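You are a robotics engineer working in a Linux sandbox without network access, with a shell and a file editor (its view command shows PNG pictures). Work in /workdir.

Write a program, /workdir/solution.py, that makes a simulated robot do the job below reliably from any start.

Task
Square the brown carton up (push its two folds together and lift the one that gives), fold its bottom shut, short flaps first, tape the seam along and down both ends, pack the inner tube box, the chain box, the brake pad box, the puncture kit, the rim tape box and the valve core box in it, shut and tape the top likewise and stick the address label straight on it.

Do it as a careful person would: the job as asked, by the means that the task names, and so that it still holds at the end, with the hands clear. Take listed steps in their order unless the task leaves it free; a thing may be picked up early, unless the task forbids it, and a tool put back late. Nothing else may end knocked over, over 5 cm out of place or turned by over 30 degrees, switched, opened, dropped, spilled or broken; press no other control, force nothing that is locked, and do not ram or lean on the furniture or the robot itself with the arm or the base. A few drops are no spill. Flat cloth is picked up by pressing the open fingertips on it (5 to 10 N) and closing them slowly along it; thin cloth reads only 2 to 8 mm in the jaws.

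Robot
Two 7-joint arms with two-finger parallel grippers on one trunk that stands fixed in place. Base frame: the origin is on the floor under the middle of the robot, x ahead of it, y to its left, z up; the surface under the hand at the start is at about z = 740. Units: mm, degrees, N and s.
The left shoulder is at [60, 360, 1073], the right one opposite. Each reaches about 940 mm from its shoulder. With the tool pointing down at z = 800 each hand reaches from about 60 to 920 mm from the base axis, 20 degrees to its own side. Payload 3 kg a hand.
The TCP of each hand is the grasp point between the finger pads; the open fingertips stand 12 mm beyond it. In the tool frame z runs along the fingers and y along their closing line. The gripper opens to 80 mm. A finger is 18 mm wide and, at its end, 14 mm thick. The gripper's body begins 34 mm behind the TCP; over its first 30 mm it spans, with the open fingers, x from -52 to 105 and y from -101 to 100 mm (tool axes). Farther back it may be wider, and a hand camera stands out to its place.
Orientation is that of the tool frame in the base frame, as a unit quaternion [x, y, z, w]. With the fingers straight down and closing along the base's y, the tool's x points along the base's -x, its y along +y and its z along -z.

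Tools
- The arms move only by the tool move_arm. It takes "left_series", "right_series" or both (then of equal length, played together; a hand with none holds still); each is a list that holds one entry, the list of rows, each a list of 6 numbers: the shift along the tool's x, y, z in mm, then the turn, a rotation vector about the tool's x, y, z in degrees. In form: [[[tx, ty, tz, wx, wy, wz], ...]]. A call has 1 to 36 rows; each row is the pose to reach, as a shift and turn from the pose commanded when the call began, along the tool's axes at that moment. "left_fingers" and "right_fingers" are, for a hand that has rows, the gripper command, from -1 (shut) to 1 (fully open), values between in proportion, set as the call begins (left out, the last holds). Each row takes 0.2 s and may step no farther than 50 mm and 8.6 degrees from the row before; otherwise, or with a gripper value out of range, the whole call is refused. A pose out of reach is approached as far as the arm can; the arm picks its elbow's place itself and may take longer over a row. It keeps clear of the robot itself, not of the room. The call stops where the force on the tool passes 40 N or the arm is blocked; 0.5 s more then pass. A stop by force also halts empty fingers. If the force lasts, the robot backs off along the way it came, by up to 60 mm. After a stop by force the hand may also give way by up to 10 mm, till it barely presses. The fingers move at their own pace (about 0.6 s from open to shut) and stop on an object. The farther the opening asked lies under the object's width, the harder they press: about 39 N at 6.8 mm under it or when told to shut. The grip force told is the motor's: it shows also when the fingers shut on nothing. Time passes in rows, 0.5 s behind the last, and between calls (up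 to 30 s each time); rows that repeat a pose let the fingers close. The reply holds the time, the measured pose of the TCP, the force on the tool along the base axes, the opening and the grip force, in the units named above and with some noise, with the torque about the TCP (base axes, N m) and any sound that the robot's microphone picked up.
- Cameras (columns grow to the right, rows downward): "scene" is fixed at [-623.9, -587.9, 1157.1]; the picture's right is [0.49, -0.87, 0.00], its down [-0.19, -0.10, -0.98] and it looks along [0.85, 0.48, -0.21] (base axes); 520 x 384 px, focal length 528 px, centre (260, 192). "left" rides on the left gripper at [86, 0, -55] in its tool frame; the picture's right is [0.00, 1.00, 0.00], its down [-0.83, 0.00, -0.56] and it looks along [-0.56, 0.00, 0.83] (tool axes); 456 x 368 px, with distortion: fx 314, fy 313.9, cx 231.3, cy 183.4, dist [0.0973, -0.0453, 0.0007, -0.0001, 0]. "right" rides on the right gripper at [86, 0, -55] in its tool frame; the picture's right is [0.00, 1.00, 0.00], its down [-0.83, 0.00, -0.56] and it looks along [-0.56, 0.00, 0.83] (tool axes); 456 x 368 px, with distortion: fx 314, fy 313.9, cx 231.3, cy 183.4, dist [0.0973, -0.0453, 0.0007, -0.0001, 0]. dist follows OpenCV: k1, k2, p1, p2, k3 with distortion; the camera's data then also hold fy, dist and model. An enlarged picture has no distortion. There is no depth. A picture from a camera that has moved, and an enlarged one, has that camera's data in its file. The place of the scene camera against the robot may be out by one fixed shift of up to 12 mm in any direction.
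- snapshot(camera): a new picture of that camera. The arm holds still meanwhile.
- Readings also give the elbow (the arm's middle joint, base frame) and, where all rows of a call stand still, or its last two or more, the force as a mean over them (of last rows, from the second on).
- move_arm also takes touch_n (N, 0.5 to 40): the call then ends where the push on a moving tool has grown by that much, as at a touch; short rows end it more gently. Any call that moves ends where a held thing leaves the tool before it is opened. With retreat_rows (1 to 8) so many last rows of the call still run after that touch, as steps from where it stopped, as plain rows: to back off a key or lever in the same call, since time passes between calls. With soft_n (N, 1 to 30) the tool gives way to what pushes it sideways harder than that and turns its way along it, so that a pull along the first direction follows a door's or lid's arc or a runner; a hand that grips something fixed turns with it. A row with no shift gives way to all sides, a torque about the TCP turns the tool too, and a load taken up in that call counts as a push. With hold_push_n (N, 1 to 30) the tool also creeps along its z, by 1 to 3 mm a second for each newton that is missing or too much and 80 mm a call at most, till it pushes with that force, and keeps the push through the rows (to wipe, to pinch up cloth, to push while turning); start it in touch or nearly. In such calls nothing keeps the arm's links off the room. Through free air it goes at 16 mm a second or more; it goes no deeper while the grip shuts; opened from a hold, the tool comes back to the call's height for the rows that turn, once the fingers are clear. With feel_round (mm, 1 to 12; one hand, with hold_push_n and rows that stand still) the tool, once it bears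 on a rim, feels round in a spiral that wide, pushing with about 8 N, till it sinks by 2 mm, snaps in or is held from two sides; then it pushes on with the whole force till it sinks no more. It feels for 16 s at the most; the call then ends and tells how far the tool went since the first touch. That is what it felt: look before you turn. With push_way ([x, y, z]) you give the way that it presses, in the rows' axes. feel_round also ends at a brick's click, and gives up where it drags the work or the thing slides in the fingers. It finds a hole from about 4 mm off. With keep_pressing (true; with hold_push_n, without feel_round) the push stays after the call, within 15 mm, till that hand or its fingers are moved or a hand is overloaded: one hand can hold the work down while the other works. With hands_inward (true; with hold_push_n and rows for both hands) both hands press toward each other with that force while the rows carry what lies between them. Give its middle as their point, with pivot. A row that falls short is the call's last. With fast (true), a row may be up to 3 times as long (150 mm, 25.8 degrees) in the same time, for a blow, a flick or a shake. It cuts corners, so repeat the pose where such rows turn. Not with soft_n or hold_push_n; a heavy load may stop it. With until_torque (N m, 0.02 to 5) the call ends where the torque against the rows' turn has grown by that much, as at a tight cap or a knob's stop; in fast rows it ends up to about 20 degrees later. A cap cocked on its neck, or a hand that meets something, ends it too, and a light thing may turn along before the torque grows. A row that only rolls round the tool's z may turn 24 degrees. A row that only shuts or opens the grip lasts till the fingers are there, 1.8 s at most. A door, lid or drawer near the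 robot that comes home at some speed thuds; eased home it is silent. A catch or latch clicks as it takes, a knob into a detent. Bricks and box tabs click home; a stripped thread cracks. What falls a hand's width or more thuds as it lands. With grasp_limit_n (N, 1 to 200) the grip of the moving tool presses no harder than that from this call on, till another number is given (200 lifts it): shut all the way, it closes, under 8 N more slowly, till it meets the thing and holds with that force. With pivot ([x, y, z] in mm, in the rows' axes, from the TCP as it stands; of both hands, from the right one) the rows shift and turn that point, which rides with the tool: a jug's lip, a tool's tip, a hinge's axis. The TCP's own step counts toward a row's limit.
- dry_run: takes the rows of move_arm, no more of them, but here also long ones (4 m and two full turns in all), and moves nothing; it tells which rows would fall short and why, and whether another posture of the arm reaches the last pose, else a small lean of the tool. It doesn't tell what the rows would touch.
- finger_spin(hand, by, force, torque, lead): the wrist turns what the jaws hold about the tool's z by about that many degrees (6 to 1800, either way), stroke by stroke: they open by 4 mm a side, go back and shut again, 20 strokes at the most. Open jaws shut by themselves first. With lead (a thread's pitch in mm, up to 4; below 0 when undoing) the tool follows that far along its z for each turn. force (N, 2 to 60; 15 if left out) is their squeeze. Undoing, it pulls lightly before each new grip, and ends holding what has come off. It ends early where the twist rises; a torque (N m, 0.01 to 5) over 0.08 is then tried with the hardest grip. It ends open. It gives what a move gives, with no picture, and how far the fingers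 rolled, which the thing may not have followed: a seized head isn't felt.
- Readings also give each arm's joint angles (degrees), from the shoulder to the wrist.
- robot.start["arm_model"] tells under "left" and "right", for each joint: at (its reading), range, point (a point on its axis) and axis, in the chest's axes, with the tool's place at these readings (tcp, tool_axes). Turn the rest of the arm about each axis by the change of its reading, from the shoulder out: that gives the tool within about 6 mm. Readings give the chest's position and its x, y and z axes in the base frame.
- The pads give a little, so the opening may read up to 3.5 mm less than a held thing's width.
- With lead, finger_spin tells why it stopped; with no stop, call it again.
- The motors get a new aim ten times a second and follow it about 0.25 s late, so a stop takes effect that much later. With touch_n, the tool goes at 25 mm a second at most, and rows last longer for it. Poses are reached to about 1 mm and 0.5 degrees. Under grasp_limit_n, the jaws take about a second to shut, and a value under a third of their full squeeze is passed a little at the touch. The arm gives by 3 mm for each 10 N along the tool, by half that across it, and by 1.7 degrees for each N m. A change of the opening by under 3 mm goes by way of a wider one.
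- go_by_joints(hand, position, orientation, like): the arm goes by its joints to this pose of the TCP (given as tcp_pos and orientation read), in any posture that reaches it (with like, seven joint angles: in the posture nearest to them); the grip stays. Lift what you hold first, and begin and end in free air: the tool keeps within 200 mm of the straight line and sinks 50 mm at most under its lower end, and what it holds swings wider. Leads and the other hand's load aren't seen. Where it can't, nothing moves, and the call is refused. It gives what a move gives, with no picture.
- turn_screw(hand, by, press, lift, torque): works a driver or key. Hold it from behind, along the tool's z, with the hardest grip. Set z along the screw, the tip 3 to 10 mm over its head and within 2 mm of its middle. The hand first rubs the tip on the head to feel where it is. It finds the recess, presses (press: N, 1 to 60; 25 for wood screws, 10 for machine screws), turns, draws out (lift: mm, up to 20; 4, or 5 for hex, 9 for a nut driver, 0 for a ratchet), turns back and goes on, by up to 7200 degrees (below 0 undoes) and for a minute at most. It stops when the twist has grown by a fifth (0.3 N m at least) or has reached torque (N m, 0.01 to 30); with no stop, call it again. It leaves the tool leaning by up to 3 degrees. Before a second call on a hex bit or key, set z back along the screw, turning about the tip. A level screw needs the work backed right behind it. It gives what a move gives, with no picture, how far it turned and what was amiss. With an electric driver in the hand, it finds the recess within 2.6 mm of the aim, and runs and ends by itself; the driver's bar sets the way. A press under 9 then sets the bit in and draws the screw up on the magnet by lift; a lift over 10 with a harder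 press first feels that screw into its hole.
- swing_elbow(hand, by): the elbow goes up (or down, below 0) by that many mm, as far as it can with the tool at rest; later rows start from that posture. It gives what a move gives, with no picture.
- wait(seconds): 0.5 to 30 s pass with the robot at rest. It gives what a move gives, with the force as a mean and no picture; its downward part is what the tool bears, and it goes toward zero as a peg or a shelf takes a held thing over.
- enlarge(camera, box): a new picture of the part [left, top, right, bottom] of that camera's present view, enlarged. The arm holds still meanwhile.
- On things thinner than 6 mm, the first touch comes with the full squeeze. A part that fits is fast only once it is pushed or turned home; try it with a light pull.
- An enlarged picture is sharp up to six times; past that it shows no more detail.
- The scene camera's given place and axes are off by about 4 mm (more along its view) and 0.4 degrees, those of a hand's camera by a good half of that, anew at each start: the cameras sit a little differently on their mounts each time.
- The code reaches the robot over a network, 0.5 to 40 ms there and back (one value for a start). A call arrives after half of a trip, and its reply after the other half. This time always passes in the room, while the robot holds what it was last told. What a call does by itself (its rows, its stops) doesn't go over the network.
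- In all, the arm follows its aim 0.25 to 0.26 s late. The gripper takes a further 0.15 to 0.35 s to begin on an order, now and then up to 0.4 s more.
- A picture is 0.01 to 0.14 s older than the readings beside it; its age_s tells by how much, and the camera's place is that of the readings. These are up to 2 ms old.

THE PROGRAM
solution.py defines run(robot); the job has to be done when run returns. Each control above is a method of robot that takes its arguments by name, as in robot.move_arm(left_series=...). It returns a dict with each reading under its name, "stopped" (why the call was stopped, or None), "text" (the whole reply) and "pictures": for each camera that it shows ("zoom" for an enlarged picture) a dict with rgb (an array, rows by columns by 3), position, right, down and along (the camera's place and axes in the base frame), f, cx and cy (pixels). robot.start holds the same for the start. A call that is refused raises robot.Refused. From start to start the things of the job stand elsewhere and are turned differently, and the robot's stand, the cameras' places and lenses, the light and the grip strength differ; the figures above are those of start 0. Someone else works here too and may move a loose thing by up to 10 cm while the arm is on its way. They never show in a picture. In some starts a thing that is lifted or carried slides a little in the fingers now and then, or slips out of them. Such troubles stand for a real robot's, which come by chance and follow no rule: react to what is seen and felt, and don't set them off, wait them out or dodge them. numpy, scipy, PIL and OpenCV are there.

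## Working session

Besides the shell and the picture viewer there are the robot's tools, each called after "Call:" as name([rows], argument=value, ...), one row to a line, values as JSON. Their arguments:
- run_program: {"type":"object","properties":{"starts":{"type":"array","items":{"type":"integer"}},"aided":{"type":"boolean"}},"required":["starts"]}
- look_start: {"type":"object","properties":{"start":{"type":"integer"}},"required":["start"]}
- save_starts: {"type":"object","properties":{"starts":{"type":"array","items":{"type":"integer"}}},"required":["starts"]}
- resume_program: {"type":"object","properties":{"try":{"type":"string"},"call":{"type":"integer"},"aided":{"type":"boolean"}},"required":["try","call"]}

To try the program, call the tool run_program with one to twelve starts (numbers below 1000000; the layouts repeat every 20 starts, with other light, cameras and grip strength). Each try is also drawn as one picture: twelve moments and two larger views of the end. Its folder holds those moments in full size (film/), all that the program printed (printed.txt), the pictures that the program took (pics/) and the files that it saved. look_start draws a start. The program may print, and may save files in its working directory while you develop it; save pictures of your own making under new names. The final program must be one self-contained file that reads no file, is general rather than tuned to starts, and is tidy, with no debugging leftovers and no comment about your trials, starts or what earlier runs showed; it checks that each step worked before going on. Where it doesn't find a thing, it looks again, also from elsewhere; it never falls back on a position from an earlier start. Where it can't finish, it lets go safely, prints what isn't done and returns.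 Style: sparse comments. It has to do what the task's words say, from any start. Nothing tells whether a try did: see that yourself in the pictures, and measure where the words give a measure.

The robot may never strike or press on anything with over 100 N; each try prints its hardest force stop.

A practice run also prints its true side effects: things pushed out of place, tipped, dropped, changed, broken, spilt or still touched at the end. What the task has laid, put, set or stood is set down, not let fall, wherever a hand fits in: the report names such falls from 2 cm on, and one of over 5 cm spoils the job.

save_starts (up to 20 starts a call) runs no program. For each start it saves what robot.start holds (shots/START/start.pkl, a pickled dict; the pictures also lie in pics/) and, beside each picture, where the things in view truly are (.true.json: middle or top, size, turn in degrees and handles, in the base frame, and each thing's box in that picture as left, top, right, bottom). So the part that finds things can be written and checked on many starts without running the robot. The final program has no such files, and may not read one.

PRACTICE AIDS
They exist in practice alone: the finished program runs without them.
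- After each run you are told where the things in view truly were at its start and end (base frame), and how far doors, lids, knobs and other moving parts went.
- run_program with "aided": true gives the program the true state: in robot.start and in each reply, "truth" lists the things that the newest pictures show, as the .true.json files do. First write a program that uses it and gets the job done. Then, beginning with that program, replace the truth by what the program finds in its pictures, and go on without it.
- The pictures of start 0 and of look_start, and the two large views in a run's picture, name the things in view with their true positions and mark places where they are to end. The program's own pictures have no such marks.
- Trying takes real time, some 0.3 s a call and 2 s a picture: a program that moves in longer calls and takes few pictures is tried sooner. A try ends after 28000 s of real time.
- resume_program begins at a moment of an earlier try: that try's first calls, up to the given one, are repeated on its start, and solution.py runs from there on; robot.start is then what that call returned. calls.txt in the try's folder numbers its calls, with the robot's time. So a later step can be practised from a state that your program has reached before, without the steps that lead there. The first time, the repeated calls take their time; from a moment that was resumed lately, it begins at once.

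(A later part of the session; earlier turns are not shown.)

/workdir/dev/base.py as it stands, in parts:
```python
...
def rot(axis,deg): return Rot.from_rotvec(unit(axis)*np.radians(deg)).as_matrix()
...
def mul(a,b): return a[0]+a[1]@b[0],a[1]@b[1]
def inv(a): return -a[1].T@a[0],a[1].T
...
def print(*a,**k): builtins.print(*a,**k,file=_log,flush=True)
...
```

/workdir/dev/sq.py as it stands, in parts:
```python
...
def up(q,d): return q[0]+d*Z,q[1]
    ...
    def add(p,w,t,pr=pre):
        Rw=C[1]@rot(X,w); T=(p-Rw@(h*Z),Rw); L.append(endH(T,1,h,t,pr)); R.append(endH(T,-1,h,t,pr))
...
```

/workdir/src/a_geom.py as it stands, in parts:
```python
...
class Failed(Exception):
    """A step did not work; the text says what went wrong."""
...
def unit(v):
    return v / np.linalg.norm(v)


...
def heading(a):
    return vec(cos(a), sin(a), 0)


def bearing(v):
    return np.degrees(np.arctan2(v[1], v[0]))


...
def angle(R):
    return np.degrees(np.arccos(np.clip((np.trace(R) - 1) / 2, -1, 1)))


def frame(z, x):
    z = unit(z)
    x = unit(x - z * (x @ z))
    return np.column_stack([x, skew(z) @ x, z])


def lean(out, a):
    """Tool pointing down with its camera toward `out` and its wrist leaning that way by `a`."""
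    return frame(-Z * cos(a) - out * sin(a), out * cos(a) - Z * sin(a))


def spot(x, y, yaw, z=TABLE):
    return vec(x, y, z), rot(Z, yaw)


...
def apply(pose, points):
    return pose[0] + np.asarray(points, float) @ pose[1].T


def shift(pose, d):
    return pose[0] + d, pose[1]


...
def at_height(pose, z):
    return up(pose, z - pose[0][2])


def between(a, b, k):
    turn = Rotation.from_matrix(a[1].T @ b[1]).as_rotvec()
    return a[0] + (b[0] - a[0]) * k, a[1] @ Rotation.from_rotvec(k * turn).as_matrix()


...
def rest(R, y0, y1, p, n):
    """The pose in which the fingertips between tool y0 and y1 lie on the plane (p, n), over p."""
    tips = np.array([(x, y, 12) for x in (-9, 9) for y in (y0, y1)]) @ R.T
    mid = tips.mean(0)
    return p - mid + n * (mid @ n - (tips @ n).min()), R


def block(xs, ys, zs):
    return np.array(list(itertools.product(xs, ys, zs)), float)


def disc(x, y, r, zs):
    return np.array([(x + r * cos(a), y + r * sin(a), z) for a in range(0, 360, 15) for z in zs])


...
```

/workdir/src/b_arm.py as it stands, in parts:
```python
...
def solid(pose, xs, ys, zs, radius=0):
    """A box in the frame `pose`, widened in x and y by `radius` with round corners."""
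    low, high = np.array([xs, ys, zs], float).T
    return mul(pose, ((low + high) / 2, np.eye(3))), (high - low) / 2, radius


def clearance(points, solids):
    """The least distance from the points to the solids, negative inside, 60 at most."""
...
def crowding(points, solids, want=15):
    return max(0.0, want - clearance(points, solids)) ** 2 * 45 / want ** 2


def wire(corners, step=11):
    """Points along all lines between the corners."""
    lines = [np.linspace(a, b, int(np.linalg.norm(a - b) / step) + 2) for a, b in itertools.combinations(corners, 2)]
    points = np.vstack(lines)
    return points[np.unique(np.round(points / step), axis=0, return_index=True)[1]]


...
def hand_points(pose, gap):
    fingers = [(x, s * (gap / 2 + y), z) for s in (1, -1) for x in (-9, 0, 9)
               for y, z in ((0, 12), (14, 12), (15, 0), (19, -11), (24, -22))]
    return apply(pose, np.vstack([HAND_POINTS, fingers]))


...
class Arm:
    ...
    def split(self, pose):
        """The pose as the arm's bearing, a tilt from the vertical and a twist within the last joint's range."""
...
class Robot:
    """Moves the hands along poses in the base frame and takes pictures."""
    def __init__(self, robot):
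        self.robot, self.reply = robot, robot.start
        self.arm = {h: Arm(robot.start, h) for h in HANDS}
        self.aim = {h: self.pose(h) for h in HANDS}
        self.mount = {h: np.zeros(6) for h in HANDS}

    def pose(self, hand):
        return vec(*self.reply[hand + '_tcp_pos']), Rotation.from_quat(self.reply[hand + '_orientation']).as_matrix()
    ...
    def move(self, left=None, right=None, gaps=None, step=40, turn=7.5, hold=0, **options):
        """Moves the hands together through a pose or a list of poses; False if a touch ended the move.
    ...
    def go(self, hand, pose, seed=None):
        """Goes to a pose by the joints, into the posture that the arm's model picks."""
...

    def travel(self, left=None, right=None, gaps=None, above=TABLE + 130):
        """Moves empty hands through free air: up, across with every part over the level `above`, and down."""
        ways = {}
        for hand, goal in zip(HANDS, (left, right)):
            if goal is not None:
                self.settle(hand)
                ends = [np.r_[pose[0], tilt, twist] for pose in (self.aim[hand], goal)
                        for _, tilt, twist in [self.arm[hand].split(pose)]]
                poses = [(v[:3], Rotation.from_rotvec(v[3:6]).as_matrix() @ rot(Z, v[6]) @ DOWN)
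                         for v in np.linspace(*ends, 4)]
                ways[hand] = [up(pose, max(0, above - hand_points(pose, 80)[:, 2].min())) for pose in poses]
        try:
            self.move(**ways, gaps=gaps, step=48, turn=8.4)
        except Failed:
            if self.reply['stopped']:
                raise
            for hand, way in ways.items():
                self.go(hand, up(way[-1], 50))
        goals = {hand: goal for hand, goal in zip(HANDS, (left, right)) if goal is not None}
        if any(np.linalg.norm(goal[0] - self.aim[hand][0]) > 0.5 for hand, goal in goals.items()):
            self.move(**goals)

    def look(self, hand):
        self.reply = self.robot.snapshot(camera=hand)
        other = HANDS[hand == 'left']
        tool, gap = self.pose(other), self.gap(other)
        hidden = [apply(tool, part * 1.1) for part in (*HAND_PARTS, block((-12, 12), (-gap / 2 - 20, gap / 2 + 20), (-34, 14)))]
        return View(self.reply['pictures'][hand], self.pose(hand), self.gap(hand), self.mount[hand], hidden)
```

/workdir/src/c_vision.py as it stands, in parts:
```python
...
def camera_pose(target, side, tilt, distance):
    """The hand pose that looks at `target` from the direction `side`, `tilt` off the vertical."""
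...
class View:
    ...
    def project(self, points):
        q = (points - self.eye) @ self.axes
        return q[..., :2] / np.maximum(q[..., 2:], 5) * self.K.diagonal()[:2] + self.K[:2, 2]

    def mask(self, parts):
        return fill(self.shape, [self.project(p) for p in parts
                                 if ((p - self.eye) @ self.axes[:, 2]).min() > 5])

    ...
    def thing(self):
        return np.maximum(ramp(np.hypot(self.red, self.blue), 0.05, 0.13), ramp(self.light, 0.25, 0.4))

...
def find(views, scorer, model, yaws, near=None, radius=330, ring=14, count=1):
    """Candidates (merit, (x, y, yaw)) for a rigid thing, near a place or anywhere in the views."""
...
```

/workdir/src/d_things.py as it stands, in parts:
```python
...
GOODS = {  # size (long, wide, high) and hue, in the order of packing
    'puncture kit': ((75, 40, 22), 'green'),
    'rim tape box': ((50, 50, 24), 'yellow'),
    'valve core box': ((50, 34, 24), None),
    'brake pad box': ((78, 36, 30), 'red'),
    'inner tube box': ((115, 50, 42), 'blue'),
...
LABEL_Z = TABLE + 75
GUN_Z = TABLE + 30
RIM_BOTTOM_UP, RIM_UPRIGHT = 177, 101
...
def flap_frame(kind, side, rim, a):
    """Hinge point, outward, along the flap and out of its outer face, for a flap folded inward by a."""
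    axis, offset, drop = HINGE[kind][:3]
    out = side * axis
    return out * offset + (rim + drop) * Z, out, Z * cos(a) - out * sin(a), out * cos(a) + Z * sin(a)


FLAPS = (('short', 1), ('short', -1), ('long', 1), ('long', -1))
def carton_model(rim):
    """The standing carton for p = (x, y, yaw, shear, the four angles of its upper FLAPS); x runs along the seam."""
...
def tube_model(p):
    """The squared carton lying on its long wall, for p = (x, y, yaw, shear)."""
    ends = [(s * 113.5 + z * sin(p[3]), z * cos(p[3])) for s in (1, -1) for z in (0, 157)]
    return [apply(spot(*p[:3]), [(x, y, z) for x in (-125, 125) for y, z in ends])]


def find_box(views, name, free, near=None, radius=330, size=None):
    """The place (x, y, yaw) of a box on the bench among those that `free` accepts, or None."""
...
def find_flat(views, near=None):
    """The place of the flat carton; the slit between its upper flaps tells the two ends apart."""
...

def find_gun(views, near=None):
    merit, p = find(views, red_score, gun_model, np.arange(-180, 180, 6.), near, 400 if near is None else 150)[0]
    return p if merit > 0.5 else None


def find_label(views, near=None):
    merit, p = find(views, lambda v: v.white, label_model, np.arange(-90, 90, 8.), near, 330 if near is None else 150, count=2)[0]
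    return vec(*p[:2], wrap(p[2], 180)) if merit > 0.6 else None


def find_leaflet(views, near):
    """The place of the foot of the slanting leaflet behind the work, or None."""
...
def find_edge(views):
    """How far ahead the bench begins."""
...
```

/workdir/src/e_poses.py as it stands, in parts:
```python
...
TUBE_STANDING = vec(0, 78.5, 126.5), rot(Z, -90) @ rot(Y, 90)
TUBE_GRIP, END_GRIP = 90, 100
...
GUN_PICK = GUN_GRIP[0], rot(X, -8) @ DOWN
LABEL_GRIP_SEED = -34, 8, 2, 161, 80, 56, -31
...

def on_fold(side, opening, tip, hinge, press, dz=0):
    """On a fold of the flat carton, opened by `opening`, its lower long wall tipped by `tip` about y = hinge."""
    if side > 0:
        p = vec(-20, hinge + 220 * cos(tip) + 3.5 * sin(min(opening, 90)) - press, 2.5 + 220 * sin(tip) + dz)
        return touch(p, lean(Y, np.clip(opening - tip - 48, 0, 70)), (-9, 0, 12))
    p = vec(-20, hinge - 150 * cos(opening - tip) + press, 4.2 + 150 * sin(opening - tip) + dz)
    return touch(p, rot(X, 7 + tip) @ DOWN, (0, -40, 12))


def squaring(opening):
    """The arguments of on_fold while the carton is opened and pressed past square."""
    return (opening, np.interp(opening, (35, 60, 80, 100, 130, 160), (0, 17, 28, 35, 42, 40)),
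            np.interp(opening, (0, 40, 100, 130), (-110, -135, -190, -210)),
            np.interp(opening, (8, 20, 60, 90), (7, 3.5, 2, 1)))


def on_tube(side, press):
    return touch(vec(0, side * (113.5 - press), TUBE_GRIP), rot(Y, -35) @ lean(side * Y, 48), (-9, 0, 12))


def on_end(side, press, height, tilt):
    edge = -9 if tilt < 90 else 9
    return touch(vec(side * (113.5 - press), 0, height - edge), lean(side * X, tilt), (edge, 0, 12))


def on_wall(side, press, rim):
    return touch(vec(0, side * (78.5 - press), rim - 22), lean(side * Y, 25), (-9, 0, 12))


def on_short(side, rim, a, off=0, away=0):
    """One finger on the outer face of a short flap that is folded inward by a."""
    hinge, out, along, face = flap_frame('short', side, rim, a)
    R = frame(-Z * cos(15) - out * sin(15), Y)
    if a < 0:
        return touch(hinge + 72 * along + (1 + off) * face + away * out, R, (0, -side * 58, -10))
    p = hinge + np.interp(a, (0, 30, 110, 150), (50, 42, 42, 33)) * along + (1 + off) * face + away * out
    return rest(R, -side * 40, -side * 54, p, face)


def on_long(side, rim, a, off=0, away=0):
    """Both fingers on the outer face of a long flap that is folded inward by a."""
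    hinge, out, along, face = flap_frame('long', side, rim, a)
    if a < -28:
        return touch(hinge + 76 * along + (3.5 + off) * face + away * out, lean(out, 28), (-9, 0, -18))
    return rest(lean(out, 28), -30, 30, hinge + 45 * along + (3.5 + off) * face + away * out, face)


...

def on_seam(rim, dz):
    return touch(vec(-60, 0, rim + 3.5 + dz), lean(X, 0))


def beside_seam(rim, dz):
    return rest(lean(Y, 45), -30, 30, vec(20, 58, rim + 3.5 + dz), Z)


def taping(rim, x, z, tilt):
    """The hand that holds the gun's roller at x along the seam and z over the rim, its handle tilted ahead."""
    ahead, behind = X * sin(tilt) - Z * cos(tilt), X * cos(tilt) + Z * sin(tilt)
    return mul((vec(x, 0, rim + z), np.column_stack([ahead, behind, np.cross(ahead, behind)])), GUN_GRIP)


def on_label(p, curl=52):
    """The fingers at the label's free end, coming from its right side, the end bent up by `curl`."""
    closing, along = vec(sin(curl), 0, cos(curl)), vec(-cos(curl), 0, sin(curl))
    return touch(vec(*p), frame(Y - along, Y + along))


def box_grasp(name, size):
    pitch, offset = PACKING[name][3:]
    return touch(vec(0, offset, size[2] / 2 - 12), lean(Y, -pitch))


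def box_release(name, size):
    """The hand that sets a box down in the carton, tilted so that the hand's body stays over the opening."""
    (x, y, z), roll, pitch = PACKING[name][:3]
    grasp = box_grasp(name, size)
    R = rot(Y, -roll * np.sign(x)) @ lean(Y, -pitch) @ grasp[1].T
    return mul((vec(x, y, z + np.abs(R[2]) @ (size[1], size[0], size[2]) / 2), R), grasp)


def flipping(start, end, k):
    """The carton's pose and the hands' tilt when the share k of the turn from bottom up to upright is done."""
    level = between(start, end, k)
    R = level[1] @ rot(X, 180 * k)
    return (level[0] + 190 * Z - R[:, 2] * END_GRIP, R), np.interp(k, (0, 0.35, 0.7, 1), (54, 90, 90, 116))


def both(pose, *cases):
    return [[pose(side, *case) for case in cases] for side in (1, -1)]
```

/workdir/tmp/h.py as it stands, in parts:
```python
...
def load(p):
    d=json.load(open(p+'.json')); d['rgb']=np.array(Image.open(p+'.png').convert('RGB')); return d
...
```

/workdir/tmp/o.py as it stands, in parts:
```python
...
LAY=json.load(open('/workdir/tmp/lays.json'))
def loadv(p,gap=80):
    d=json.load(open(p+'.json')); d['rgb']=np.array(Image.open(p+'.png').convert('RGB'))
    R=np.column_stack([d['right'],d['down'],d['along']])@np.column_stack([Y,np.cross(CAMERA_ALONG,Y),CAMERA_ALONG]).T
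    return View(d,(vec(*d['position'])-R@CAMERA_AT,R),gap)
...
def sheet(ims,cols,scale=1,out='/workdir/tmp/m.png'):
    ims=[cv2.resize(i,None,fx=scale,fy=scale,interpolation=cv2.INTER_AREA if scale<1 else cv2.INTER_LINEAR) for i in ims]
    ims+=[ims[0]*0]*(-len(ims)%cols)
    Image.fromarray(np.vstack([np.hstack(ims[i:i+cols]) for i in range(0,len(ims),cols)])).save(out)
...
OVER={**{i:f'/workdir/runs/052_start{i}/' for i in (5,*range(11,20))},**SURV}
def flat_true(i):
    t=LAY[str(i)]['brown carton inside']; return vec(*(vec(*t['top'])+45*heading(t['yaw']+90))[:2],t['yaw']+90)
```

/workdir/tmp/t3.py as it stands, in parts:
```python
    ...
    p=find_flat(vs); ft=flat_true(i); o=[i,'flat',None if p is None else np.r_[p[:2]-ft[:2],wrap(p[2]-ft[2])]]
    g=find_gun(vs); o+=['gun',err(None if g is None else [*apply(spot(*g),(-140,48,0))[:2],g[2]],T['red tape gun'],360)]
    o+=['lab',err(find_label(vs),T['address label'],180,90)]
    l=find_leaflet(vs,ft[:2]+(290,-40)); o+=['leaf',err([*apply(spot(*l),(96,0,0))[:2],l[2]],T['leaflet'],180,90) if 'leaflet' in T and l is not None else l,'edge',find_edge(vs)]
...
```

```bash
cd /workdir; python3 - <<'E'
s=open('src/e_poses.py').read()
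s=s.replace('''def on_fold(side, opening, tip, hinge, press, dz=0):''','''def on_fold(side, x, opening, tip, hinge, press, dz=0):''').replace('vec(-20, hinge','vec(x, hinge')
a=s.index('def on_wall'); b=s.index('def on_short')
s=s[:a]+s[b:]
s=s.replace('''def on_seam(rim, dz):''','''def on_shorts(dz):
    return rest(lean(Y, 8), -40, 40, vec(0, 48, RIM_UPRIGHT - 0.5 + dz), Z)


def on_seam(rim, dz):''')
s=s.replace('''def both(pose, *cases):
    return [[pose(side, *case) for case in cases] for side in (1, -1)]
''','''def both(pose, *cases):
    """The poses of the left and of the right hand for each case."""
    return [[pose(side, *case) for case in cases] for side in (1, -1)]


def joined(*works):
    return [sum(poses, []) for poses in zip(*works)]


def carried(hands, *cartons):
    return [[mul(carton, pose) for carton in cartons for pose in poses] for poses in hands]
''')
open('src/e_poses.py','w').write(s)
s=open('src/d_things.py').read()
s=s.replace('''def find_gun(views''','''def find_tube(views, near):
    """The place and shear of the squared carton lying on its side, or None."""
    _, p = find(views, lambda v: v.card, lambda q: tube_model((*q, 0)), near[2] + np.arange(-24, 25, 6.), near, 130)[0]
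    p, share = fit([(v, v.card, tube_model) for v in views], (*p, 0), (15, 15, 10, 15))
    return p if share > 0.5 else None


def find_carton(views, rim, near, flaps):
    """The standing carton's p for carton_model, or None; a flap that does not show keeps its given angle."""
    model = carton_model(rim)
    _, p = find(views, lambda v: v.card, lambda q: model((*q, 0, *flaps)), near[2] + np.arange(-24, 25, 6.), near, 130)[0]
    p = vec(*p, 0, *flaps)
    sights = [(v, v.card, model) for v in views]
    gains = [(v, (v.card - 0.5) * v.valid) for v in views]
    for _ in range(2):
        for k, expected in enumerate(flaps, 4):
            trials = [np.r_[p[:k], a, p[k + 1:]] for a in (expected, *range(-90, 91, 9))]
            p = max(trials, key=lambda q: sum(gain[v.mask(model(q)) > 0].sum() for v, gain in gains)
                    - 3 * abs(q[k] - expected))
        p, share = fit(sights, p, (15, 15, 10, 4, 10, 10, 10, 10), (10, 7, 5, 4, 3, 3))
    return p if share > 0.5 else None


def find_gun(views''')
open('src/d_things.py','w').write(s)
s=open('src/b_arm.py').read()
s=s.replace("        self.mount = {h: np.zeros(6) for h in HANDS}\n","        self.mount = {h: np.zeros(6) for h in HANDS}\n        self.above = TABLE + 130\n")
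s=s.replace("def travel(self, left=None, right=None, gaps=None, above=TABLE + 130):","def travel(self, left=None, right=None, gaps=None):").replace("max(0, above - hand","max(0, self.above - hand")
s=s.replace("Moves empty hands through free air","Moves the hands through free air")
open('src/b_arm.py','w').write(s)
E
cat > src/f_job.py <<'E'


# ---------------------------------------------------------------- the job

SURVEY = (((440, 330), (440, -300)), ((680, 330), (680, -300)), ((680, 20), None), ((440, 20), None))
SPLAYED = -66


def place_of(pose):
    return vec(*pose[0][:2], bearing(pose[1][:, 0]))


def box_solid(p, size):
    return solid(spot(*p), (-size[0] / 2, size[0] / 2), (-size[1] / 2, size[1] / 2), (0, size[2]))


def body_outline(height):
    return wire(block((-113.5, 113.5), (-78.5, 78.5), (5,)), 14), wire(block((-113.5, 113.5), (-78.5, 78.5), (height,)), 25)


class Job:
    """What is known about the bench, and the steps. Each step looks before it acts and may be run again."""

    def __init__(self, robot):
        self.bot = Robot(robot)
        self.flat = self.tube = self.carton = self.gun = self.label = self.leaflet = self.edge = None
        self.rim, self.flaps = RIM_BOTTOM_UP, vec(0, 0, 0, 0)
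        self.goods, self.packed = {}, []

    # ---- looking

    def scan(self, offset=(0, 0)):
        views = []
        for targets in SURVEY:
            poses = {hand: camera_pose(vec(*np.add(xy, offset), TABLE), -X, 14 + (xy[0] - 440) / 22, 495)
                     for hand, xy in zip(HANDS, targets) if xy}
            self.bot.travel(**poses, gaps=80)
            views += [self.bot.look(hand) for hand in poses]
        return views

    def seek(self, what, finder, *sources):
        """What the finder makes of the first set of views in which it finds the thing."""
        for source in sources:
            found = finder(source())
            if found is not None:
                return found
        raise Failed(f'the {what} is not to be seen')

    def look_around(self, pose, height, turn=0, distance=430):
        """Pictures from both hands, one on each side of something of that height."""
        poses = [camera_pose(up(pose, height / 2)[0], side * heading(90 + turn), 36, distance) for side in (1, -1)]
        self.bot.travel(*poses, gaps=80)
        return [self.bot.look(hand) for hand in HANDS]

    def around(self, pose, height):
        return [functools.partial(self.look_around, pose, height, *case) for case in ((0, 430), (-25, 480), (20, 480))]

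    def see_carton(self):
        p = self.seek('carton', lambda views: find_carton(views, self.rim, place_of(self.carton), self.flaps),
                      *self.around(self.carton, self.rim + 40))
        self.carton, self.shear, self.flaps = spot(*p[:3]), p[3], p[4:]

    def is_free(self, p, name):
        """Whether a box could stand at p, given the other things on the bench."""
        return p[0] > self.edge and clearance(vec(*p[:2], TABLE + 10)[None], self.solids(name, carton=True)) > 8

    def survey(self):
        scans = [functools.cache(functools.partial(self.scan, offset)) for offset in ((0, 0), (-70, 90), (60, -70))]
        self.edge = find_edge(scans[0]())
        self.flat = spot(*self.seek('flat carton', find_flat, *scans))
        self.gun = self.seek('tape gun', find_gun, *scans)
        self.label = self.seek('address label', find_label, *scans)
        self.leaflet = find_leaflet(scans[0](), self.flat[0][:2] + (290, -40))
        for name in sorted(GOODS, key=lambda name: GOODS[name][1] is None):
            self.goods[name] = self.seek(name, lambda views: find_box(views, name, lambda p: self.is_free(p, name)), *scans)

    # ---- planning

    def solids(self, but=None, carton=False):
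        """The things that stand on the bench."""
        gun = spot(*self.gun, GUN_Z)
        found = [box_solid(p, GOODS[name][0]) for name, p in self.goods.items() if name != but]
        found += [solid(gun, (-295, -163), (19, 41), (-30, 13)), solid(gun, (-175, 15), (-15, 70), (-30, 28)),
                  solid(gun, (-105, -105), (57, 57), (-30, 28), 52.5), solid(spot(*self.label), (-57, 85), (-60, 60), (0, 75))]
        if self.leaflet is not None:
            found.append(solid(mul(spot(*self.leaflet), (0 * Z, rot(Y, 36))), (0, 200), (-230, 230), (0, 330)))
        if carton and self.carton is None:
            found.append(solid(self.flat, (-127, 127), (-260, 110), (0, 20)))
        elif carton:
            found.append(solid(self.carton, (-114, 114), (-79, 79), (0, self.rim)))
            for (kind, side), a in zip(FLAPS, self.flaps):
                hinge, out, along, face = flap_frame(kind, side, self.rim, a)
                half = 108 if kind == 'long' else 73
                flap = mul(self.carton, (hinge, np.column_stack([np.cross(along, face), along, face])))
                found.append(solid(flap, (-half, half), (0, 76), (0, 4)))
        return found

    def plan(self, now, yaws, work, more=lambda place: 0):
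        """A free place for the standing carton, near `now`, at which the hands can reach the poses of `work`."""
        solids, foot = self.solids(), wire(block((-113.5, 113.5), (-78.5, 78.5), (10,)), 14)
        places = [spot(x, y, yaw) for x in np.arange(max(self.edge + 60, 380), 640, 24) for y in range(-120, 201, 24) for yaw in yaws]
        places = [(0.01 * np.linalg.norm(place[0] - now[0]) + crowding(apply(place, foot), solids, 20)
                   + max(0, self.edge + 5 - apply(place, foot)[:, 0].min()) / 6 + more(place), place) for place in places]
        places = sorted(places, key=lambda pair: pair[0])[:300]
        strain = sum(self.bot.arm[hand].strain([mul(place, pose) for _, place in places for pose in poses])
                     .reshape(len(places), -1).max(1) for hand, poses in zip(HANDS, work))
        points = np.vstack([hand_points(pose, 80) for poses in work for pose in poses])
        options = [(cost + extra, place) for (cost, place), extra in zip(places, strain)]
        return choose(options, lambda place: [crowding(apply(place, points), solids)])[1]

    def station(self):
        """The place at which the long flaps are folded and the seam is taped."""
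        rim = self.rim
        work = joined(both(on_end, (-20, rim - 27, 15)), both(on_long, (rim, min(self.flaps[2:]), 0, 30), (rim, 90)),
                      [[on_seam(rim, 0), beside_seam(rim, 0)],
                       [taping(rim, *case) for case in ((150, 30, 0), (140, -52, 0), (-127, -50, 56), (-160, 83, 20))]])
        hand = hand_points(mul(spot(*self.gun, GUN_Z), GUN_PICK), 55)
        return self.plan(self.carton, range(18, 55, 6), work, lambda place: crowding(
            hand, [solid(place, (-114, 114), (-79, 79), (0, rim + 60))], 20))

    # ---- two-handed moves

    def clamp(self, carton, grip, hands=HANDS):
        """Takes the carton between both hands with grip(side, press), and returns their poses in its frame."""
        def at(press):
            return dict(zip(hands, carried(both(grip, (press,)), carton)))
        self.bot.travel(**{hand: poses[0] for hand, poses in at(-22).items()}, gaps=80)
        across, press = unit(grip(1, 0)[0] - grip(-1, 0)[0]) @ carton[1].T, 2
        while press < 16:
            self.bot.move(**at(press), step=8, hold=2)
            force = (self.bot.force(hands[0]) - self.bot.force(hands[1])) @ across / 2
            if force > 11:
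                return both(grip, (press,))
            press += (13.5 - force) / 3.2
        raise Failed('the hands do not get hold of the carton')

    def set_down(self, place, held, clear, hands=HANDS):
        self.bot.move(**dict(zip(hands, carried(held, up(place, 7)))), step=20)
        self.bot.move(**dict(zip(hands, carried(held, place))), step=3, hold=1)
        self.bot.move(**dict(zip(hands, carried(clear, place))), step=7)

    def carry(self, goal):
        def grip(side, press):
            return on_end(side, press, self.rim - 27, 15)
        held, solids = self.clamp(self.carton, grip), self.solids()
        way = [between(self.carton, goal, k) for k in np.linspace(0, 1, 8)]
        foot = wire(block((-113.5, 113.5), (-78.5, 78.5), (10,)), 14)
        lift = 7 if clearance(np.vstack([apply(place, foot) for place in way]), solids) > 8 else 68
        self.bot.move(*carried(held, *(up(place, lift) for place in way)), step=20)
        self.carton = goal
        self.set_down(goal, held, both(grip, (-20,)))

    def sweep(self, pose, cases, **options):
        self.bot.move(*carried(both(pose, *cases), self.carton), **options)

    def start_at(self, pose, case, gap):
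        self.bot.travel(*(poses[0] for poses in carried(both(pose, case), self.carton)), gaps=gap)

    # ---- the steps

    def square(self):
        """Pushes the two folds together, lifts the one that gives, and presses past square so that it stays."""
        p = self.seek('flat carton', lambda views: find_flat(views, self.flat[0][:2]),
                      *self.around(mul(self.flat, (-75 * Y, np.eye(3))), 0), self.scan)
        self.flat = flat = spot(*p)
        hands, solids = HANDS if cos(p[2]) > -0.4 else HANDS[::-1], self.solids()

        def crowded(x):
            return [crowding(hand_points(mul(flat, on_fold(side, x, 2, 0, -110, -6)), gap), solids, 8) / 4
                    for side, gap in ((1, 40), (-1, 80))]
        x = choose([(abs(x + 10) / 30, x) for x in range(-50, 41, 10)], crowded)[1]

        def push(cases, **options):
            self.bot.move(**dict(zip(hands, carried(both(on_fold, *((x, *case) for case in cases)), flat))), **options)
        # Coming from over the carton, the fingers can't land on something that lies beside a fold.
        over = carried(both(on_fold, (x, 2, 0, -110, 12, 60)), flat)
        self.bot.travel(**{hand: poses[0] for hand, poses in zip(hands, over)}, gaps=dict(zip(hands, (40, 80))))
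        push([(2, 0, -110, 12, 14), (2, 0, -110, -7, 14), (2, 0, -110, -7, 8)], step=12)
        push([(2, 0, -110, -7)], step=4, hold=1)
        push([(2, 0, -110, 7)], step=2, hold=2)
        push([squaring(a) for a in (4, 6, 8, 11, 14, 17, *range(20, 131, 5), 134)], step=10, hold=2)
        push([(a, tip, -206 - (160 - a) / 5, 1) for a, tip in ((140, 34), (130, 28), (120, 21), (110, 14), (101, 8))], step=10, hold=2)
        left, right = both(on_fold, (x, 92, 5, -220, -10), (x, 92, 5, -220, -12, 8), (x, 92, 5, -220, -70, 50))
        self.bot.move(**dict(zip(hands, carried([left[:1], right[1:2]], flat))), step=4)
        self.bot.move(**dict(zip(hands, carried([[up(left[0], 100)], right[2:]], flat))))
        self.bot.above = TABLE + 190
        self.tube = mul(flat, (-110 * Y, np.eye(3)))
        self.see_tube()

    def see_tube(self):
        p = self.seek('squared carton', lambda views: find_tube(views, place_of(self.tube)), *self.around(self.tube, 157))
        self.tube, self.shear = spot(*p[:3]), p[3]

    def stand_up(self):
        """Stands the tube on its top flaps."""
        order = 1 if self.tube[1][1, 1] > -0.4 else -1
        hands, standing = HANDS[::order], mul((0 * Z, rot(Z, 90 - 90 * order)), TUBE_STANDING)
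        work = joined(carried(both(on_tube, (-15,)), standing)[::order], both(on_short, (self.rim, 0), (self.rim, 160)),
                      both(on_end, (-20, self.rim - 27, 15)))
        goal = self.plan(self.tube, range(66, 103, 12), work)
        held = self.clamp(mul(self.tube, (TUBE_GRIP * sin(self.shear) * Y, np.eye(3))), on_tube, hands)
        self.tube = mul(self.tube, (TUBE_GRIP * sin(self.shear) * Y, np.eye(3)))
        grip = TUBE_GRIP * Z, np.eye(3)
        ends = mul(self.tube, grip), mul(mul(goal, standing), grip)
        way = [mul(at_height(between(*ends, k), TABLE + 205), inv(grip)) for k in np.linspace(0, 1, 13)]
        self.bot.move(**dict(zip(hands, carried(held, *way))), step=25)
        self.set_down(mul(goal, standing), held, both(on_tube, (-20,)), hands)
        self.carton, self.bot.above = goal, TABLE + 280
        self.see_carton()

    def fold_shorts(self):
        """Bends both short flaps in so far that they stay down."""
        rim, end = self.rim, 160 if self.rim == RIM_BOTTOM_UP else 135
        begin = min(round(min(self.flaps[:2])), 0) if min(self.flaps[:2]) < -15 else 0
        self.start_at(on_short, (rim, begin, 0, 20), 80)
        self.sweep(on_short, [(rim, a) for a in (*range(begin, 0, 8), *range(5, end, 10), end)], step=10, hold=2)
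        self.sweep(on_short, [(rim, a) for a in range(end, 69, -15)], step=20)
        self.flaps[:2] = 90
        self.see_carton()
        if min(self.flaps[:2]) < 55:
            raise Failed('the short flaps do not stay down')

    def to_station(self):
        self.carry(self.station())
        self.see_carton()

    def fold_longs(self):
        """Folds both long flaps over the short ones; they spring back about half way."""
        bot, rim, carton = self.bot, self.rim, self.carton
        begin = [round(a) if a < -15 else 0 for a in self.flaps[2:]]

        def arc(side, a):
            return [mul(carton, on_long(side, rim, b)) for b in (*range(a, 0, 8), *range(0, 91, 10))]
        if rim == RIM_BOTTOM_UP:
            self.start_at(on_long, (rim, min(begin), 0, 20), 60)
            bot.move(arc(1, min(begin)), arc(-1, min(begin)), step=10, hold=2)
        else:
            # The goods keep the short flaps from being bent far in, so one hand holds them down at first.
            bot.travel(mul(carton, on_shorts(40)), mul(carton, on_long(-1, rim, begin[1], 0, 30)), gaps={'left': 80, 'right': 60})
            bot.move(left=mul(carton, on_shorts(-4)), step=12, hold=1)
            bot.move(right=arc(-1, begin[1]) + [mul(carton, on_long(-1, rim, 90, -3.5))], step=10, hold=2)
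            beside = mul(carton, on_long(1, rim, begin[0], 0, 30))
            bot.move(left=[mul(carton, on_shorts(90)), up(beside, 100), beside], gaps=60)
            bot.move(left=arc(1, begin[0]), step=10, hold=2)
        self.sweep(on_long, [(rim, 90, -3.5)], hold=2)
        self.sweep(on_long, [(rim, 70), (rim, 50), (rim, 30), (rim, 30, 20)], step=15)
        self.flaps[2:] = 42
        self.see_carton()
        if min(self.flaps[2:]) < 28:
            raise Failed('the long flaps do not stay in')

    def take_gun(self):
        bot = self.bot

        def over_gun(height):
            bot.travel(right=up(mul(spot(*self.gun, GUN_Z), GUN_PICK), height), gaps=80)
            return [bot.look('right')]
        self.gun = self.seek('tape gun', lambda views: find_gun(views, self.gun[:2]), lambda: over_gun(230), lambda: over_gun(330))
        grasp = mul(spot(*self.gun, GUN_Z), GUN_PICK)
        bot.move(right=up(grasp, 50), gaps=50)
        bot.move(right=grasp, step=12)
        bot.move(gaps={'right': 0}, hold=5)
        if not 18 < bot.gap('right') < 27:
            raise Failed('the tape gun is not in the hand')
        bot.move(right=up(grasp, 60), step=15)
        bot.move(right=up(grasp, 300))

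    def put_gun(self):
        bot, grasp = self.bot, mul(spot(*self.gun, GUN_Z), GUN_PICK)
        bot.move(right=[up(grasp, 300), up(grasp, 22)], step=30)
        bot.move(right=up(grasp, -8), step=5, touch_n=6)
        bot.move(gaps={'right': 55}, hold=3)
        bot.move(right=up(bot.aim['right'], 150))

    def hold_flaps(self):
        """Presses both long flaps flat with the left hand, closing the fingers so that they don't slide."""
        bot, begin = self.bot, np.clip(min(self.flaps[2:]) - 2, 34, 50)
        r = (35 + 3.5 * cos(begin)) / sin(begin)
        bot.travel(left=mul(self.carton, on_seam(self.rim, 80)), gaps=80)
        for a in (begin, 54, 65, 77, 90):
            dz = r * cos(a) + 3.5 * sin(a) - 3.5 - 1.5 * (a > begin)
            bot.move(left=mul(self.carton, on_seam(self.rim, dz)), gaps=2 * (75 - r * sin(a) + 3.5 * cos(a)))
        bot.move(left=mul(self.carton, on_seam(self.rim, -6)), step=3, hold=2)

    def lay_tape(self):
        """Rolls the tape up the far end, along the seam and down the near end, and cuts it there."""
        bot, rim, carton = self.bot, self.rim, self.carton

        def roll(*cases, step=6, turn=7.5):
            bot.move(right=[mul(carton, taping(rim, *case)) for case in cases], step=step, turn=turn, hold=1)
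            return (bot.force('right') - weight) @ carton[1]
        weight = 0
        bot.move(right=mul(carton, shift(taping(rim, 140, 63, 0), -100 * Y)), step=25)
        weight = carton[1] @ roll((150, 30, 0), (142, -52, 0), (136, -52, 0), step=25)
        x = 133
        while roll((x, -52, 0))[0] < 4:
            x -= 2.5
            if x < 108:
                raise Failed('the roller does not meet the carton')
        roll((x, 0, 0), step=8)
        roll(*((x - 9 + 9 * cos(a), 3.5 + 9.5 * sin(a), 0) for a in range(0, 91, 15)), step=5)
        z = 13
        for x in (100, 88, 76):
            z -= (8 - roll((x, z, 0))[2]) / 3
        aside = vec(-40, 110, rim + 83), lean(heading(45), 20)
        bot.move(left=[up(bot.aim['left'], 60), mul(carton, aside), mul(carton, beside_seam(rim, 40))])
        bot.move(left=mul(carton, beside_seam(rim, -6)), gaps=50, step=8, hold=1)
        for x, tilt in ((40, 0), (0, 10), (-40, 25), (-80, 42), (-104, 56)):
            z -= (8 - roll((x, z, tilt), step=8)[2]) / 3
        x = -135
        force = roll((-112, z - 1, 56), (-124, z, 56), (-134, 6, 56), (x, -27, 56), step=4)
        while force[0] > -2.5:
            x += 1.5
            if x > -112:
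                raise Failed('the roller does not meet the carton')
            force = roll((x, -27, 56))
        for z in (-21, -27, -34, -42, -50):
            x += np.clip((4 + roll((x, z, 56))[0]) / 4, -2, 0.7)
        for tilt in (50, 44, 40, 36, 32, 28, 24, 20):
            force = roll((x, -50, tilt), turn=2)
            x += (5 + force[0]) / 1.6 * (force[0] < -7)
        roll((-160, -50, 20), step=5)
        roll((-160, 83, 20), step=15)
        bot.move(left=up(bot.aim['left'], 80))

    def tape(self):
        self.take_gun()
        self.hold_flaps()
        self.lay_tape()
        self.bot.travel(left=camera_pose(up(self.carton, 100)[0], Y, 36, 430))
        self.put_gun()
        self.flaps[:] = 90
        self.see_carton()
        if min(self.flaps[2:]) < 80:
            raise Failed('the tape does not hold the flaps shut')

    def turn_over(self):
        """Turns the carton upright, and sets it down where the goods can be reached beside its open flaps."""
        rim, stay = RIM_UPRIGHT, (0 * Z, np.eye(3))

        def turning(k, press=-15):
            carton, tilt = flipping(stay, stay, k)
            return carried(both(on_end, (press, END_GRIP, tilt)), up(carton, {0: END_GRIP - 190, 1: -11 - END_GRIP}.get(k, 0)))
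        self.carry(self.plan(self.carton, range(78, 103, 12), joined(both(on_end, (-20, self.rim - 27, 15)), turning(0), turning(0.5))))
        self.see_carton()
        work = joined(turning(1), both(in_flap, ('long', 115), ('short', 120)), both(on_short, (rim, SPLAYED, 0, 20), (rim, 135)),
                      [[box_release(name, size) for name, (size, _) in GOODS.items()][::2], []])
        goods = [box_solid(p, GOODS[name][0]) for name, p in self.goods.items()]
        spread = np.vstack([wire(block((-180, 180), (-73, 73), (10,)), 25), wire(block((-108, 108), (-148, 148), (10,)), 25)])
        goal = self.plan(self.carton, range(66, 103, 12), work, lambda place: crowding(apply(place, spread), goods, 60) / 3)
        held = self.clamp(self.carton, lambda side, press: on_end(side, press, END_GRIP, 54))
        press = 113.5 - apply(held[0][0], (-9, 0, 12))[0]
        way = [carried(both(on_end, (press, END_GRIP, tilt)), carton)
               for carton, tilt in (flipping(self.carton, goal, k) for k in np.linspace(0, 1, 25))]
        self.bot.move(*joined(*way), turn=6)
        self.set_down(mul(goal, (178 * Z, rot(X, 180))), *(both(on_end, (p, END_GRIP, 116)) for p in (press, -25)))
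        self.carton, self.rim, self.flaps, self.bot.above = goal, rim, vec(0, 0, 0, 0), TABLE + 205
        self.see_carton()

    def splay(self):
        """Bends the top flaps outward, out of the way of the hand."""
        for kind, end in (('long', 115), ('short', 120)):
            self.start_at(in_flap, (kind, 0, 12), 26)
            self.sweep(in_flap, [(kind, a) for a in (*range(0, end, 10), end)], step=12, hold=2)
            self.sweep(in_flap, [(kind, a) for a in range(end, 40, -15)], step=25)
        self.flaps[:] = SPLAYED
        self.see_carton()
        if max(self.flaps) > -45:
            raise Failed('the top flaps do not stay open')

    def plan_grasp(self, name):
        p, size = self.goods[name], GOODS[name][0]
        solids, arm = self.solids(name, carton=True), self.bot.arm['left']
        turns = (0, 90, 180, 270) if size[0] == size[1] else (90, 270)
        options = [(abs(roll) / 4, mul((vec(*p[:2], TABLE + size[2] / 2), rot(Z, p[2] + turn) @ rot(Y, roll)), box_grasp(name, size)))
                   for turn in turns for roll in (0, -8, 8, -15, 15)]
        strain = arm.strain([pose for _, pose in options])
        return choose([(cost + more + abs(arm.split(pose)[2] - arm.split(self.bot.aim['left'])[2]) / 200, pose)
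                       for (cost, pose), more in zip(options, strain)],
                      lambda pose: [crowding(np.vstack([hand_points(up(pose, dz), size[1] + 14) for dz in (0, 30, 60, 90)]), solids, 8)])[1]

    def pack(self, name):
        bot, size = self.bot, GOODS[name][0]

        def over_box(height):
            bot.travel(left=at_height(self.plan_grasp(name), TABLE + height), gaps=80)
            return [bot.look('left')]

        def finder(views):
            return find_box(views, name, lambda p: self.is_free(p, name), self.goods[name], 150)
        self.goods[name] = self.seek(name, finder, lambda: over_box(220), lambda: over_box(340))
        grasp = self.plan_grasp(name)
        bot.travel(left=up(grasp, 45), gaps=size[1] + 16)
        bot.move(left=grasp, step=15)
        bot.move(gaps={'left': 0}, hold=4)
        if abs(bot.gap('left') - size[1] + 1) > 4:
            raise Failed(f'the {name} is not in the hand')
        release = mul(self.carton, box_release(name, size))
        bot.travel(left=at_height(release, TABLE + 215))
        bot.move(left=up(release, 28), step=30)
        bot.move(left=up(release, -3), step=3, touch_n=3)
        bot.move(gaps={'left': size[1] + 8}, hold=3)
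        bot.move(left=at_height(bot.aim['left'], TABLE + 215), step=30)
        del self.goods[name]

    def stick_label(self):
        bot, carton = self.bot, self.carton

        def over_label(distance):
            bot.travel(right=camera_pose(vec(*self.label[:2], LABEL_Z), -X, 25, distance), gaps=80)
            return [bot.look('right')]
        self.label = self.seek('address label', lambda views: find_label(views, self.label), lambda: over_label(260), lambda: over_label(400))
        end = mul(spot(*self.label, LABEL_Z), (-57 * X, np.eye(3)))

        def peel(*cases):
            return [mul(end, on_label((x, 0, z))) for x, z in cases]
        bot.go('right', shift(peel((0, 93))[0], -20 * Y), LABEL_GRIP_SEED)
        bot.move(right=peel((-8, 23), (-4, 3), (14, 3)), gaps=44, step=15)
        for x, z, gap in ((14, 3, 24), (16, 9, 14), (19, 17, 8), (27, 28, 7), (29, 31, 0)):
            bot.move(right=peel((x, z)), gaps=gap, hold=2)
        bot.move(right=peel((28, 43), (40, 73), (60, 113), (60, 220)), step=10)

        def lay(*cases):
            return [mul(carton, on_label((x, -33, RIM_UPRIGHT + 3.5 + z), curl)) for x, z, curl in cases]

        def press(dz):
            return mul(carton, rest(lean(Y, 50), -19, 19, vec(25, -22, RIM_UPRIGHT + 3.5 + dz), Z))
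        bot.travel(left=mul(carton, (vec(25, 150, 210), lean(Y, 50))), gaps=10)
        bot.move(right=lay((1, 170, 52), (1, 100, 52)), step=25)
        bot.move(right=lay((1, 87, 52), (-23, 68, 54), (-36, 44, 58), (-40, 31, 58)), step=5, hold=1)
        bot.move(left=[mul(carton, (vec(25, 80, 170), lean(Y, 50))), press(15)])
        bot.move(left=press(-4), step=5, hold=1)
        bot.move(gaps={'right': 26}, hold=2)
        bot.move(right=shift(bot.aim['right'], carton[1] @ (-20, -60, 2)), step=4)
        bot.move(left=press(60), right=up(bot.aim['right'], 150))
        self.see_carton()

    def steps(self):
        return [('find the things', self.survey), ('square the carton', self.square), ('stand it bottom up', self.stand_up),
                ('fold the short bottom flaps', self.fold_shorts), ('move it within reach of the tape gun', self.to_station),
                ('fold the long bottom flaps', self.fold_longs), ('tape the bottom', self.tape),
                ('turn it upright', self.turn_over), ('open the top flaps', self.splay),
                *((f'pack the {name}', functools.partial(self.pack, name)) for name in GOODS),
                ('look at the carton', self.see_carton),
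                ('fold the short top flaps', self.fold_shorts), ('move it within reach of the tape gun', self.to_station),
                ('fold the long top flaps', self.fold_longs), ('tape the top', self.tape), ('stick the label on', self.stick_label)]
E
cat > tmp/pl.py <<'E'
exec(open('/workdir/tmp/o.py').read())
st=pickle.load(open('/workdir/shots/2/start.pkl','rb'))
class R0: start=st
EDGE={}
def mk(i):
    T=LAY[str(i)]; j=Job(R0); j.flat=spot(*flat_true(i)); g=T['red tape gun']; j.gun=vec(*apply(spot(*g['centre'][:2],g['yaw']),(140,-48,0))[:2],g['yaw'])
    l=T['address label']; j.label=vec(*l['centre'][:2],l['yaw']+90); j.goods={n:vec(*T[n]['centre'][:2],T[n]['yaw']) for n in GOODS}
    vs=[loadv(OVER[i]+n) for n in('oL','oM','oR')]; j.edge=find_edge(vs)
    j.leaflet=vec(*apply(spot(*T['leaflet']['centre'][:2],T['leaflet']['yaw']+90),(-96,0,0))[:2],T['leaflet']['yaw']+90) if 'leaflet' in T else find_leaflet(vs,j.flat[0][:2]+(290,-40))
    return j
_choose=choose; LAST=[]
def choose(o,t):
    r=_choose(o,t); LAST.append(r); return r
class Done(Exception): pass
def show(tag): c,p=LAST[-1]; return '%s %.0f %s'%(tag,c,np.round(place_of(p)).astype(int))
for i in map(int,sys.argv[1:]):
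    t=time.time(); j=mk(i); o=[i,'edge %d'%j.edge]
    sol=j.solids()
    o.append('sq '+str([round(min(clearance(hand_points(mul(j.flat,on_fold(s,x,2,0,-110,-6)),g),sol) for s,g in[sg]) ) for x in(-50,-10,40) for sg in((1,40),(-1,80))]))
    o.append('%.0f'%max(j.bot.arm[h].strain(ps).max() for h,ps in zip(HANDS,carried(joined(both(on_fold,*((-20,*squaring(a)) for a in(2,60,134))),carried(both(on_tube,(-20,)),(-110*Y,np.eye(3)))),j.flat))))
    j.tube=mul(j.flat,(-110*Y,np.eye(3))); j.shear=0
    o.append('tube %.0f'%min(clearance(hand_points(mul(j.tube,on_tube(s,-22)),80),sol) for s in(1,-1)))
    def stop(*a,**k): raise Done
    j.clamp=stop
    try: j.stand_up()
    except Done: pass
    o.append(show('B')); j.carton=LAST[-1][1]; j.flaps=vec(90,90,0,0)
    j.carton=j.station(); o.append(show('S1'))
    def carry(g): j.carton=g; o.append(show('F'))
    j.carry=carry; j.see_carton=lambda:0
    try: j.turn_over()
    except Done: pass
    o.append(show('P')); j.carton=LAST[-1][1]; j.rim=101; j.flaps=vec(*[SPLAYED]*4); g=[]
    for n in GOODS: j.plan_grasp(n); g.append(round(LAST[-1][0])); del j.goods[n]
    o.append(g); j.flaps[:2]=90; j.station(); o.append(show('S2'))
    print(*o,'%.0fs'%(time.time()-t),flush=True)
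E
(python3 tmp/pl.py 0 1 2 3 4 5 6 7 8 9 > tmp/o1 2>&1 & python3 tmp/pl.py 10 11 12 13 14 15 16 17 18 19 > tmp/o2 2>&1; wait; cat tmp/o1 tmp/o2)
```

```text
0 edge 306 sq [3, 7, 1, 10, 1, -10] 18 tube 7 B 0 [428  48  66] S1 1 [476  48  30] F 0 [476  48  78] P 1 [404  24  90] [1, 0, 0, 0, 1, 2] S2 1 [452  96  18] 12s
1 edge 308 sq [22, -12, 18, -23, 14, -10] 16 tube -4 B 0 [524 -72 102] S1 0 [524 -72  24] F 0 [524 -72  78] P 1 [476 -96  78] [1, 0, 1, 4, 3, 2] S2 2 [476  48  18] 12s
2 edge 308 sq [54, 19, 41, -1, 46, -10] 3 tube -4 B 0 [428   0 102] S1 2 [452 120  18] F 0 [452 120  78] P 7 [380   0  90] [2, 0, 0, 17, 0, 5] S2 1 [452  96  18] 13s
3 edge 348 sq [3, 5, 3, 5, 4, -5] 3 tube 12 B 0 [480 120  66] S1 0 [504 120  18] F 0 [504 120  78] P 0 [480  96  90] [0, 0, 0, 0, 17, 0] S2 0 [504  96  18] 14s
4 edge 308 sq [21, 9, 19, -10, 14, -11] 12 tube -4 B 1 [452 144 102] S1 0 [452 144  18] F 0 [452 144  78] P 3 [404  72  90] [56, 0, 0, 0, 0, 0] S2 1 [452  96  18] 14s
5 edge 306 sq [-27, 60, -20, 60, -13, 60] 131 tube 27 B 0 [500  48  90] S1 0 [500  48  24] F 0 [500  48  78] P 1 [404  24  90] [1, 0, 0, 4, 2, 0] S2 1 [452  96  18] 12s
6 edge 344 sq [-4, 19, 3, 0, -5, -10] 2 tube -4 B 0 [524 -48 102] S1 0 [524 -48  24] F 0 [524 -48  78] P 0 [500 -72  78] [0, 0, 0, 63, 2, 0] S2 2 [524  72  18] 13s
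7 edge 346 sq [16, 19, 19, 0, 23, -10] 2 tube -4 B 0 [526 -48 102] S1 0 [526 -48  24] F 0 [526 -48  78] P 0 [502 -72  78] [0, 0, 1, 3, 0, 0] S2 2 [526  72  18] 13s
8 edge 398 sq [47, 19, 27, -1, 24, -10] 0 tube -4 B 0 [578  96 102] S1 1 [530  96  18] F 0 [530  96  78] P 1 [506  72  90] [0, 0, 0, 0, 0, 0] S2 1 [530  96  18] 12s
9 edge 346 sq [20, 8, 16, 2, 17, -11] 0 tube 7 B 0 [526 -48  66] S1 0 [526 -48  24] F 0 [526 -48  78] P 0 [526 -72  78] [2, 0, 0, 0, 0, 0] S2 2 [526  72  18] 11s
10 edge 348 sq [12, 5, 12, -10, 17, -14] 3 tube -4 B 0 [552   0 102] S1 0 [552   0  18] F 0 [552   0  78] P 1 [480   0  90] [1, 0, 0, 1, 1, 0] S2 1 [504  96  18] 12s
11 edge 396 sq [22, 13, 22, 17, 23, -4] 2 tube 11 B 0 [552 -24  66] S1 0 [552 -24  18] F 0 [552 -24  78] P 0 [528 -48  78] [0, 0, 0, 0, 0, 0] S2 2 [552  48  18] 10s
12 edge 310 sq [20, -10, 20, -18, 22, -10] 283 tube -4 B 0 [428 -48 102] S1 5 [548 -96  18] F 2 [428   0  78] P 7 [380 -24  90] [1, 0, 0, 1, 59, 3] S2 1 [452  96  18] 13s
13 edge 308 sq [25, -10, 14, -10, 14, 19] 3 tube -8 B 0 [572  72 102] S1 0 [548  48  18] F 0 [524  48  78] P 0 [500  72  90] [0, 17, 0, 0, 2, 2] S2 0 [500  96  18] 11s
14 edge 308 sq [9, 5, 7, -10, 7, -25] 123 tube -4 B 1 [452 -48 102] S1 4 [500 -96  24] F 0 [500 -96  78] P 1 [ 404 -120   90] [0, 1, 0, 0, 1, 2] S2 2 [476  72  18] 14s
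15 edge 310 sq [11, -10, 7, -18, 7, -18] 14 tube -4 B 1 [500 -48 102] S1 0 [500 -24  30] F 0 [476   0  78] P 1 [404 -48  90] [0, 1, 1, 0, 0, 0] S2 2 [452  96  18] 12s
16 edge 446 sq [21, 5, 21, 5, 19, -10] 0 tube 3 B 0 [602 -48 102] S1 2 [578 -24  18] F 0 [578 -24  78] P 0 [578 -48  78] [0, 0, 1, 0, 9, 0] S2 4 [578   0  18] 11s
17 edge 308 sq [2, 31, 18, 17, 19, -10] 3 tube 11 B 0 [476  24  66] S1 0 [476  24  30] F 0 [476  24  78] P 0 [452   0  90] [0, 0, 1, 3, 0, 2] S2 1 [452  96  18] 14s
18 edge 398 sq [18, -10, 7, -10, 4, -10] 0 tube -4 B 0 [602 120 102] S1 2 [530  96  18] F 0 [530  96  78] P 0 [506  72 102] [0, 1, 0, 0, 0, 0] S2 1 [530  96  18] 13s
19 edge 308 sq [9, -17, 9, -18, 10, -8] 30 tube -11 B 0 [500 -96 102] S1 3 [500 -48  30] F 0 [476 -48  78] P 1 [404 -96  90] [0, 0, 0, 0, 4, 1] S2 2 [452  96  18] 13s
```

```bash
cd /workdir; cat > tmp/t6.py <<'E'
exec(open('/workdir/tmp/o.py').read())
ims=[]
for i,n in ((1,'gun'),(1,'tools'),(12,'oR'),(19,'oR')):
    v=loadv(OVER[i]+n); g=LAY[str(i)]['red tape gun']; p=find_gun([v],g['centre'][:2]) 
    if p is None: p=vec(*apply(spot(*g['centre'][:2],g['yaw']),(140,-48,0))[:2],g['yaw'])
    G=spot(*p,GUN_Z); im=cv2.resize(v.rgb,None,fx=3,fy=3,interpolation=cv2.INTER_CUBIC)
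    for part,c in ((block((-175,15),(-15,70),(28,)),(255,0,255)),(disc(-105,57,52.5,(28,)),(0,255,255)),(block((-295,-163),(19,41),(13,)),(255,255,0))):
        cv2.polylines(im,[cv2.convexHull(np.round(v.project(apply(G,part))*3+1).astype(np.int32))],True,c,1)
    c=(v.project(apply(G,(-130,40,0)))*3).astype(int); x0,y0=np.clip(c[0]-320,0,im.shape[1]-640),np.clip(c[1]-400,0,im.shape[0]-800)
    ims.append(im[y0:y0+800,x0:x0+640])
sheet(ims,4,.62)
E
python3 tmp/t6.py
```

```text
(no output)
```

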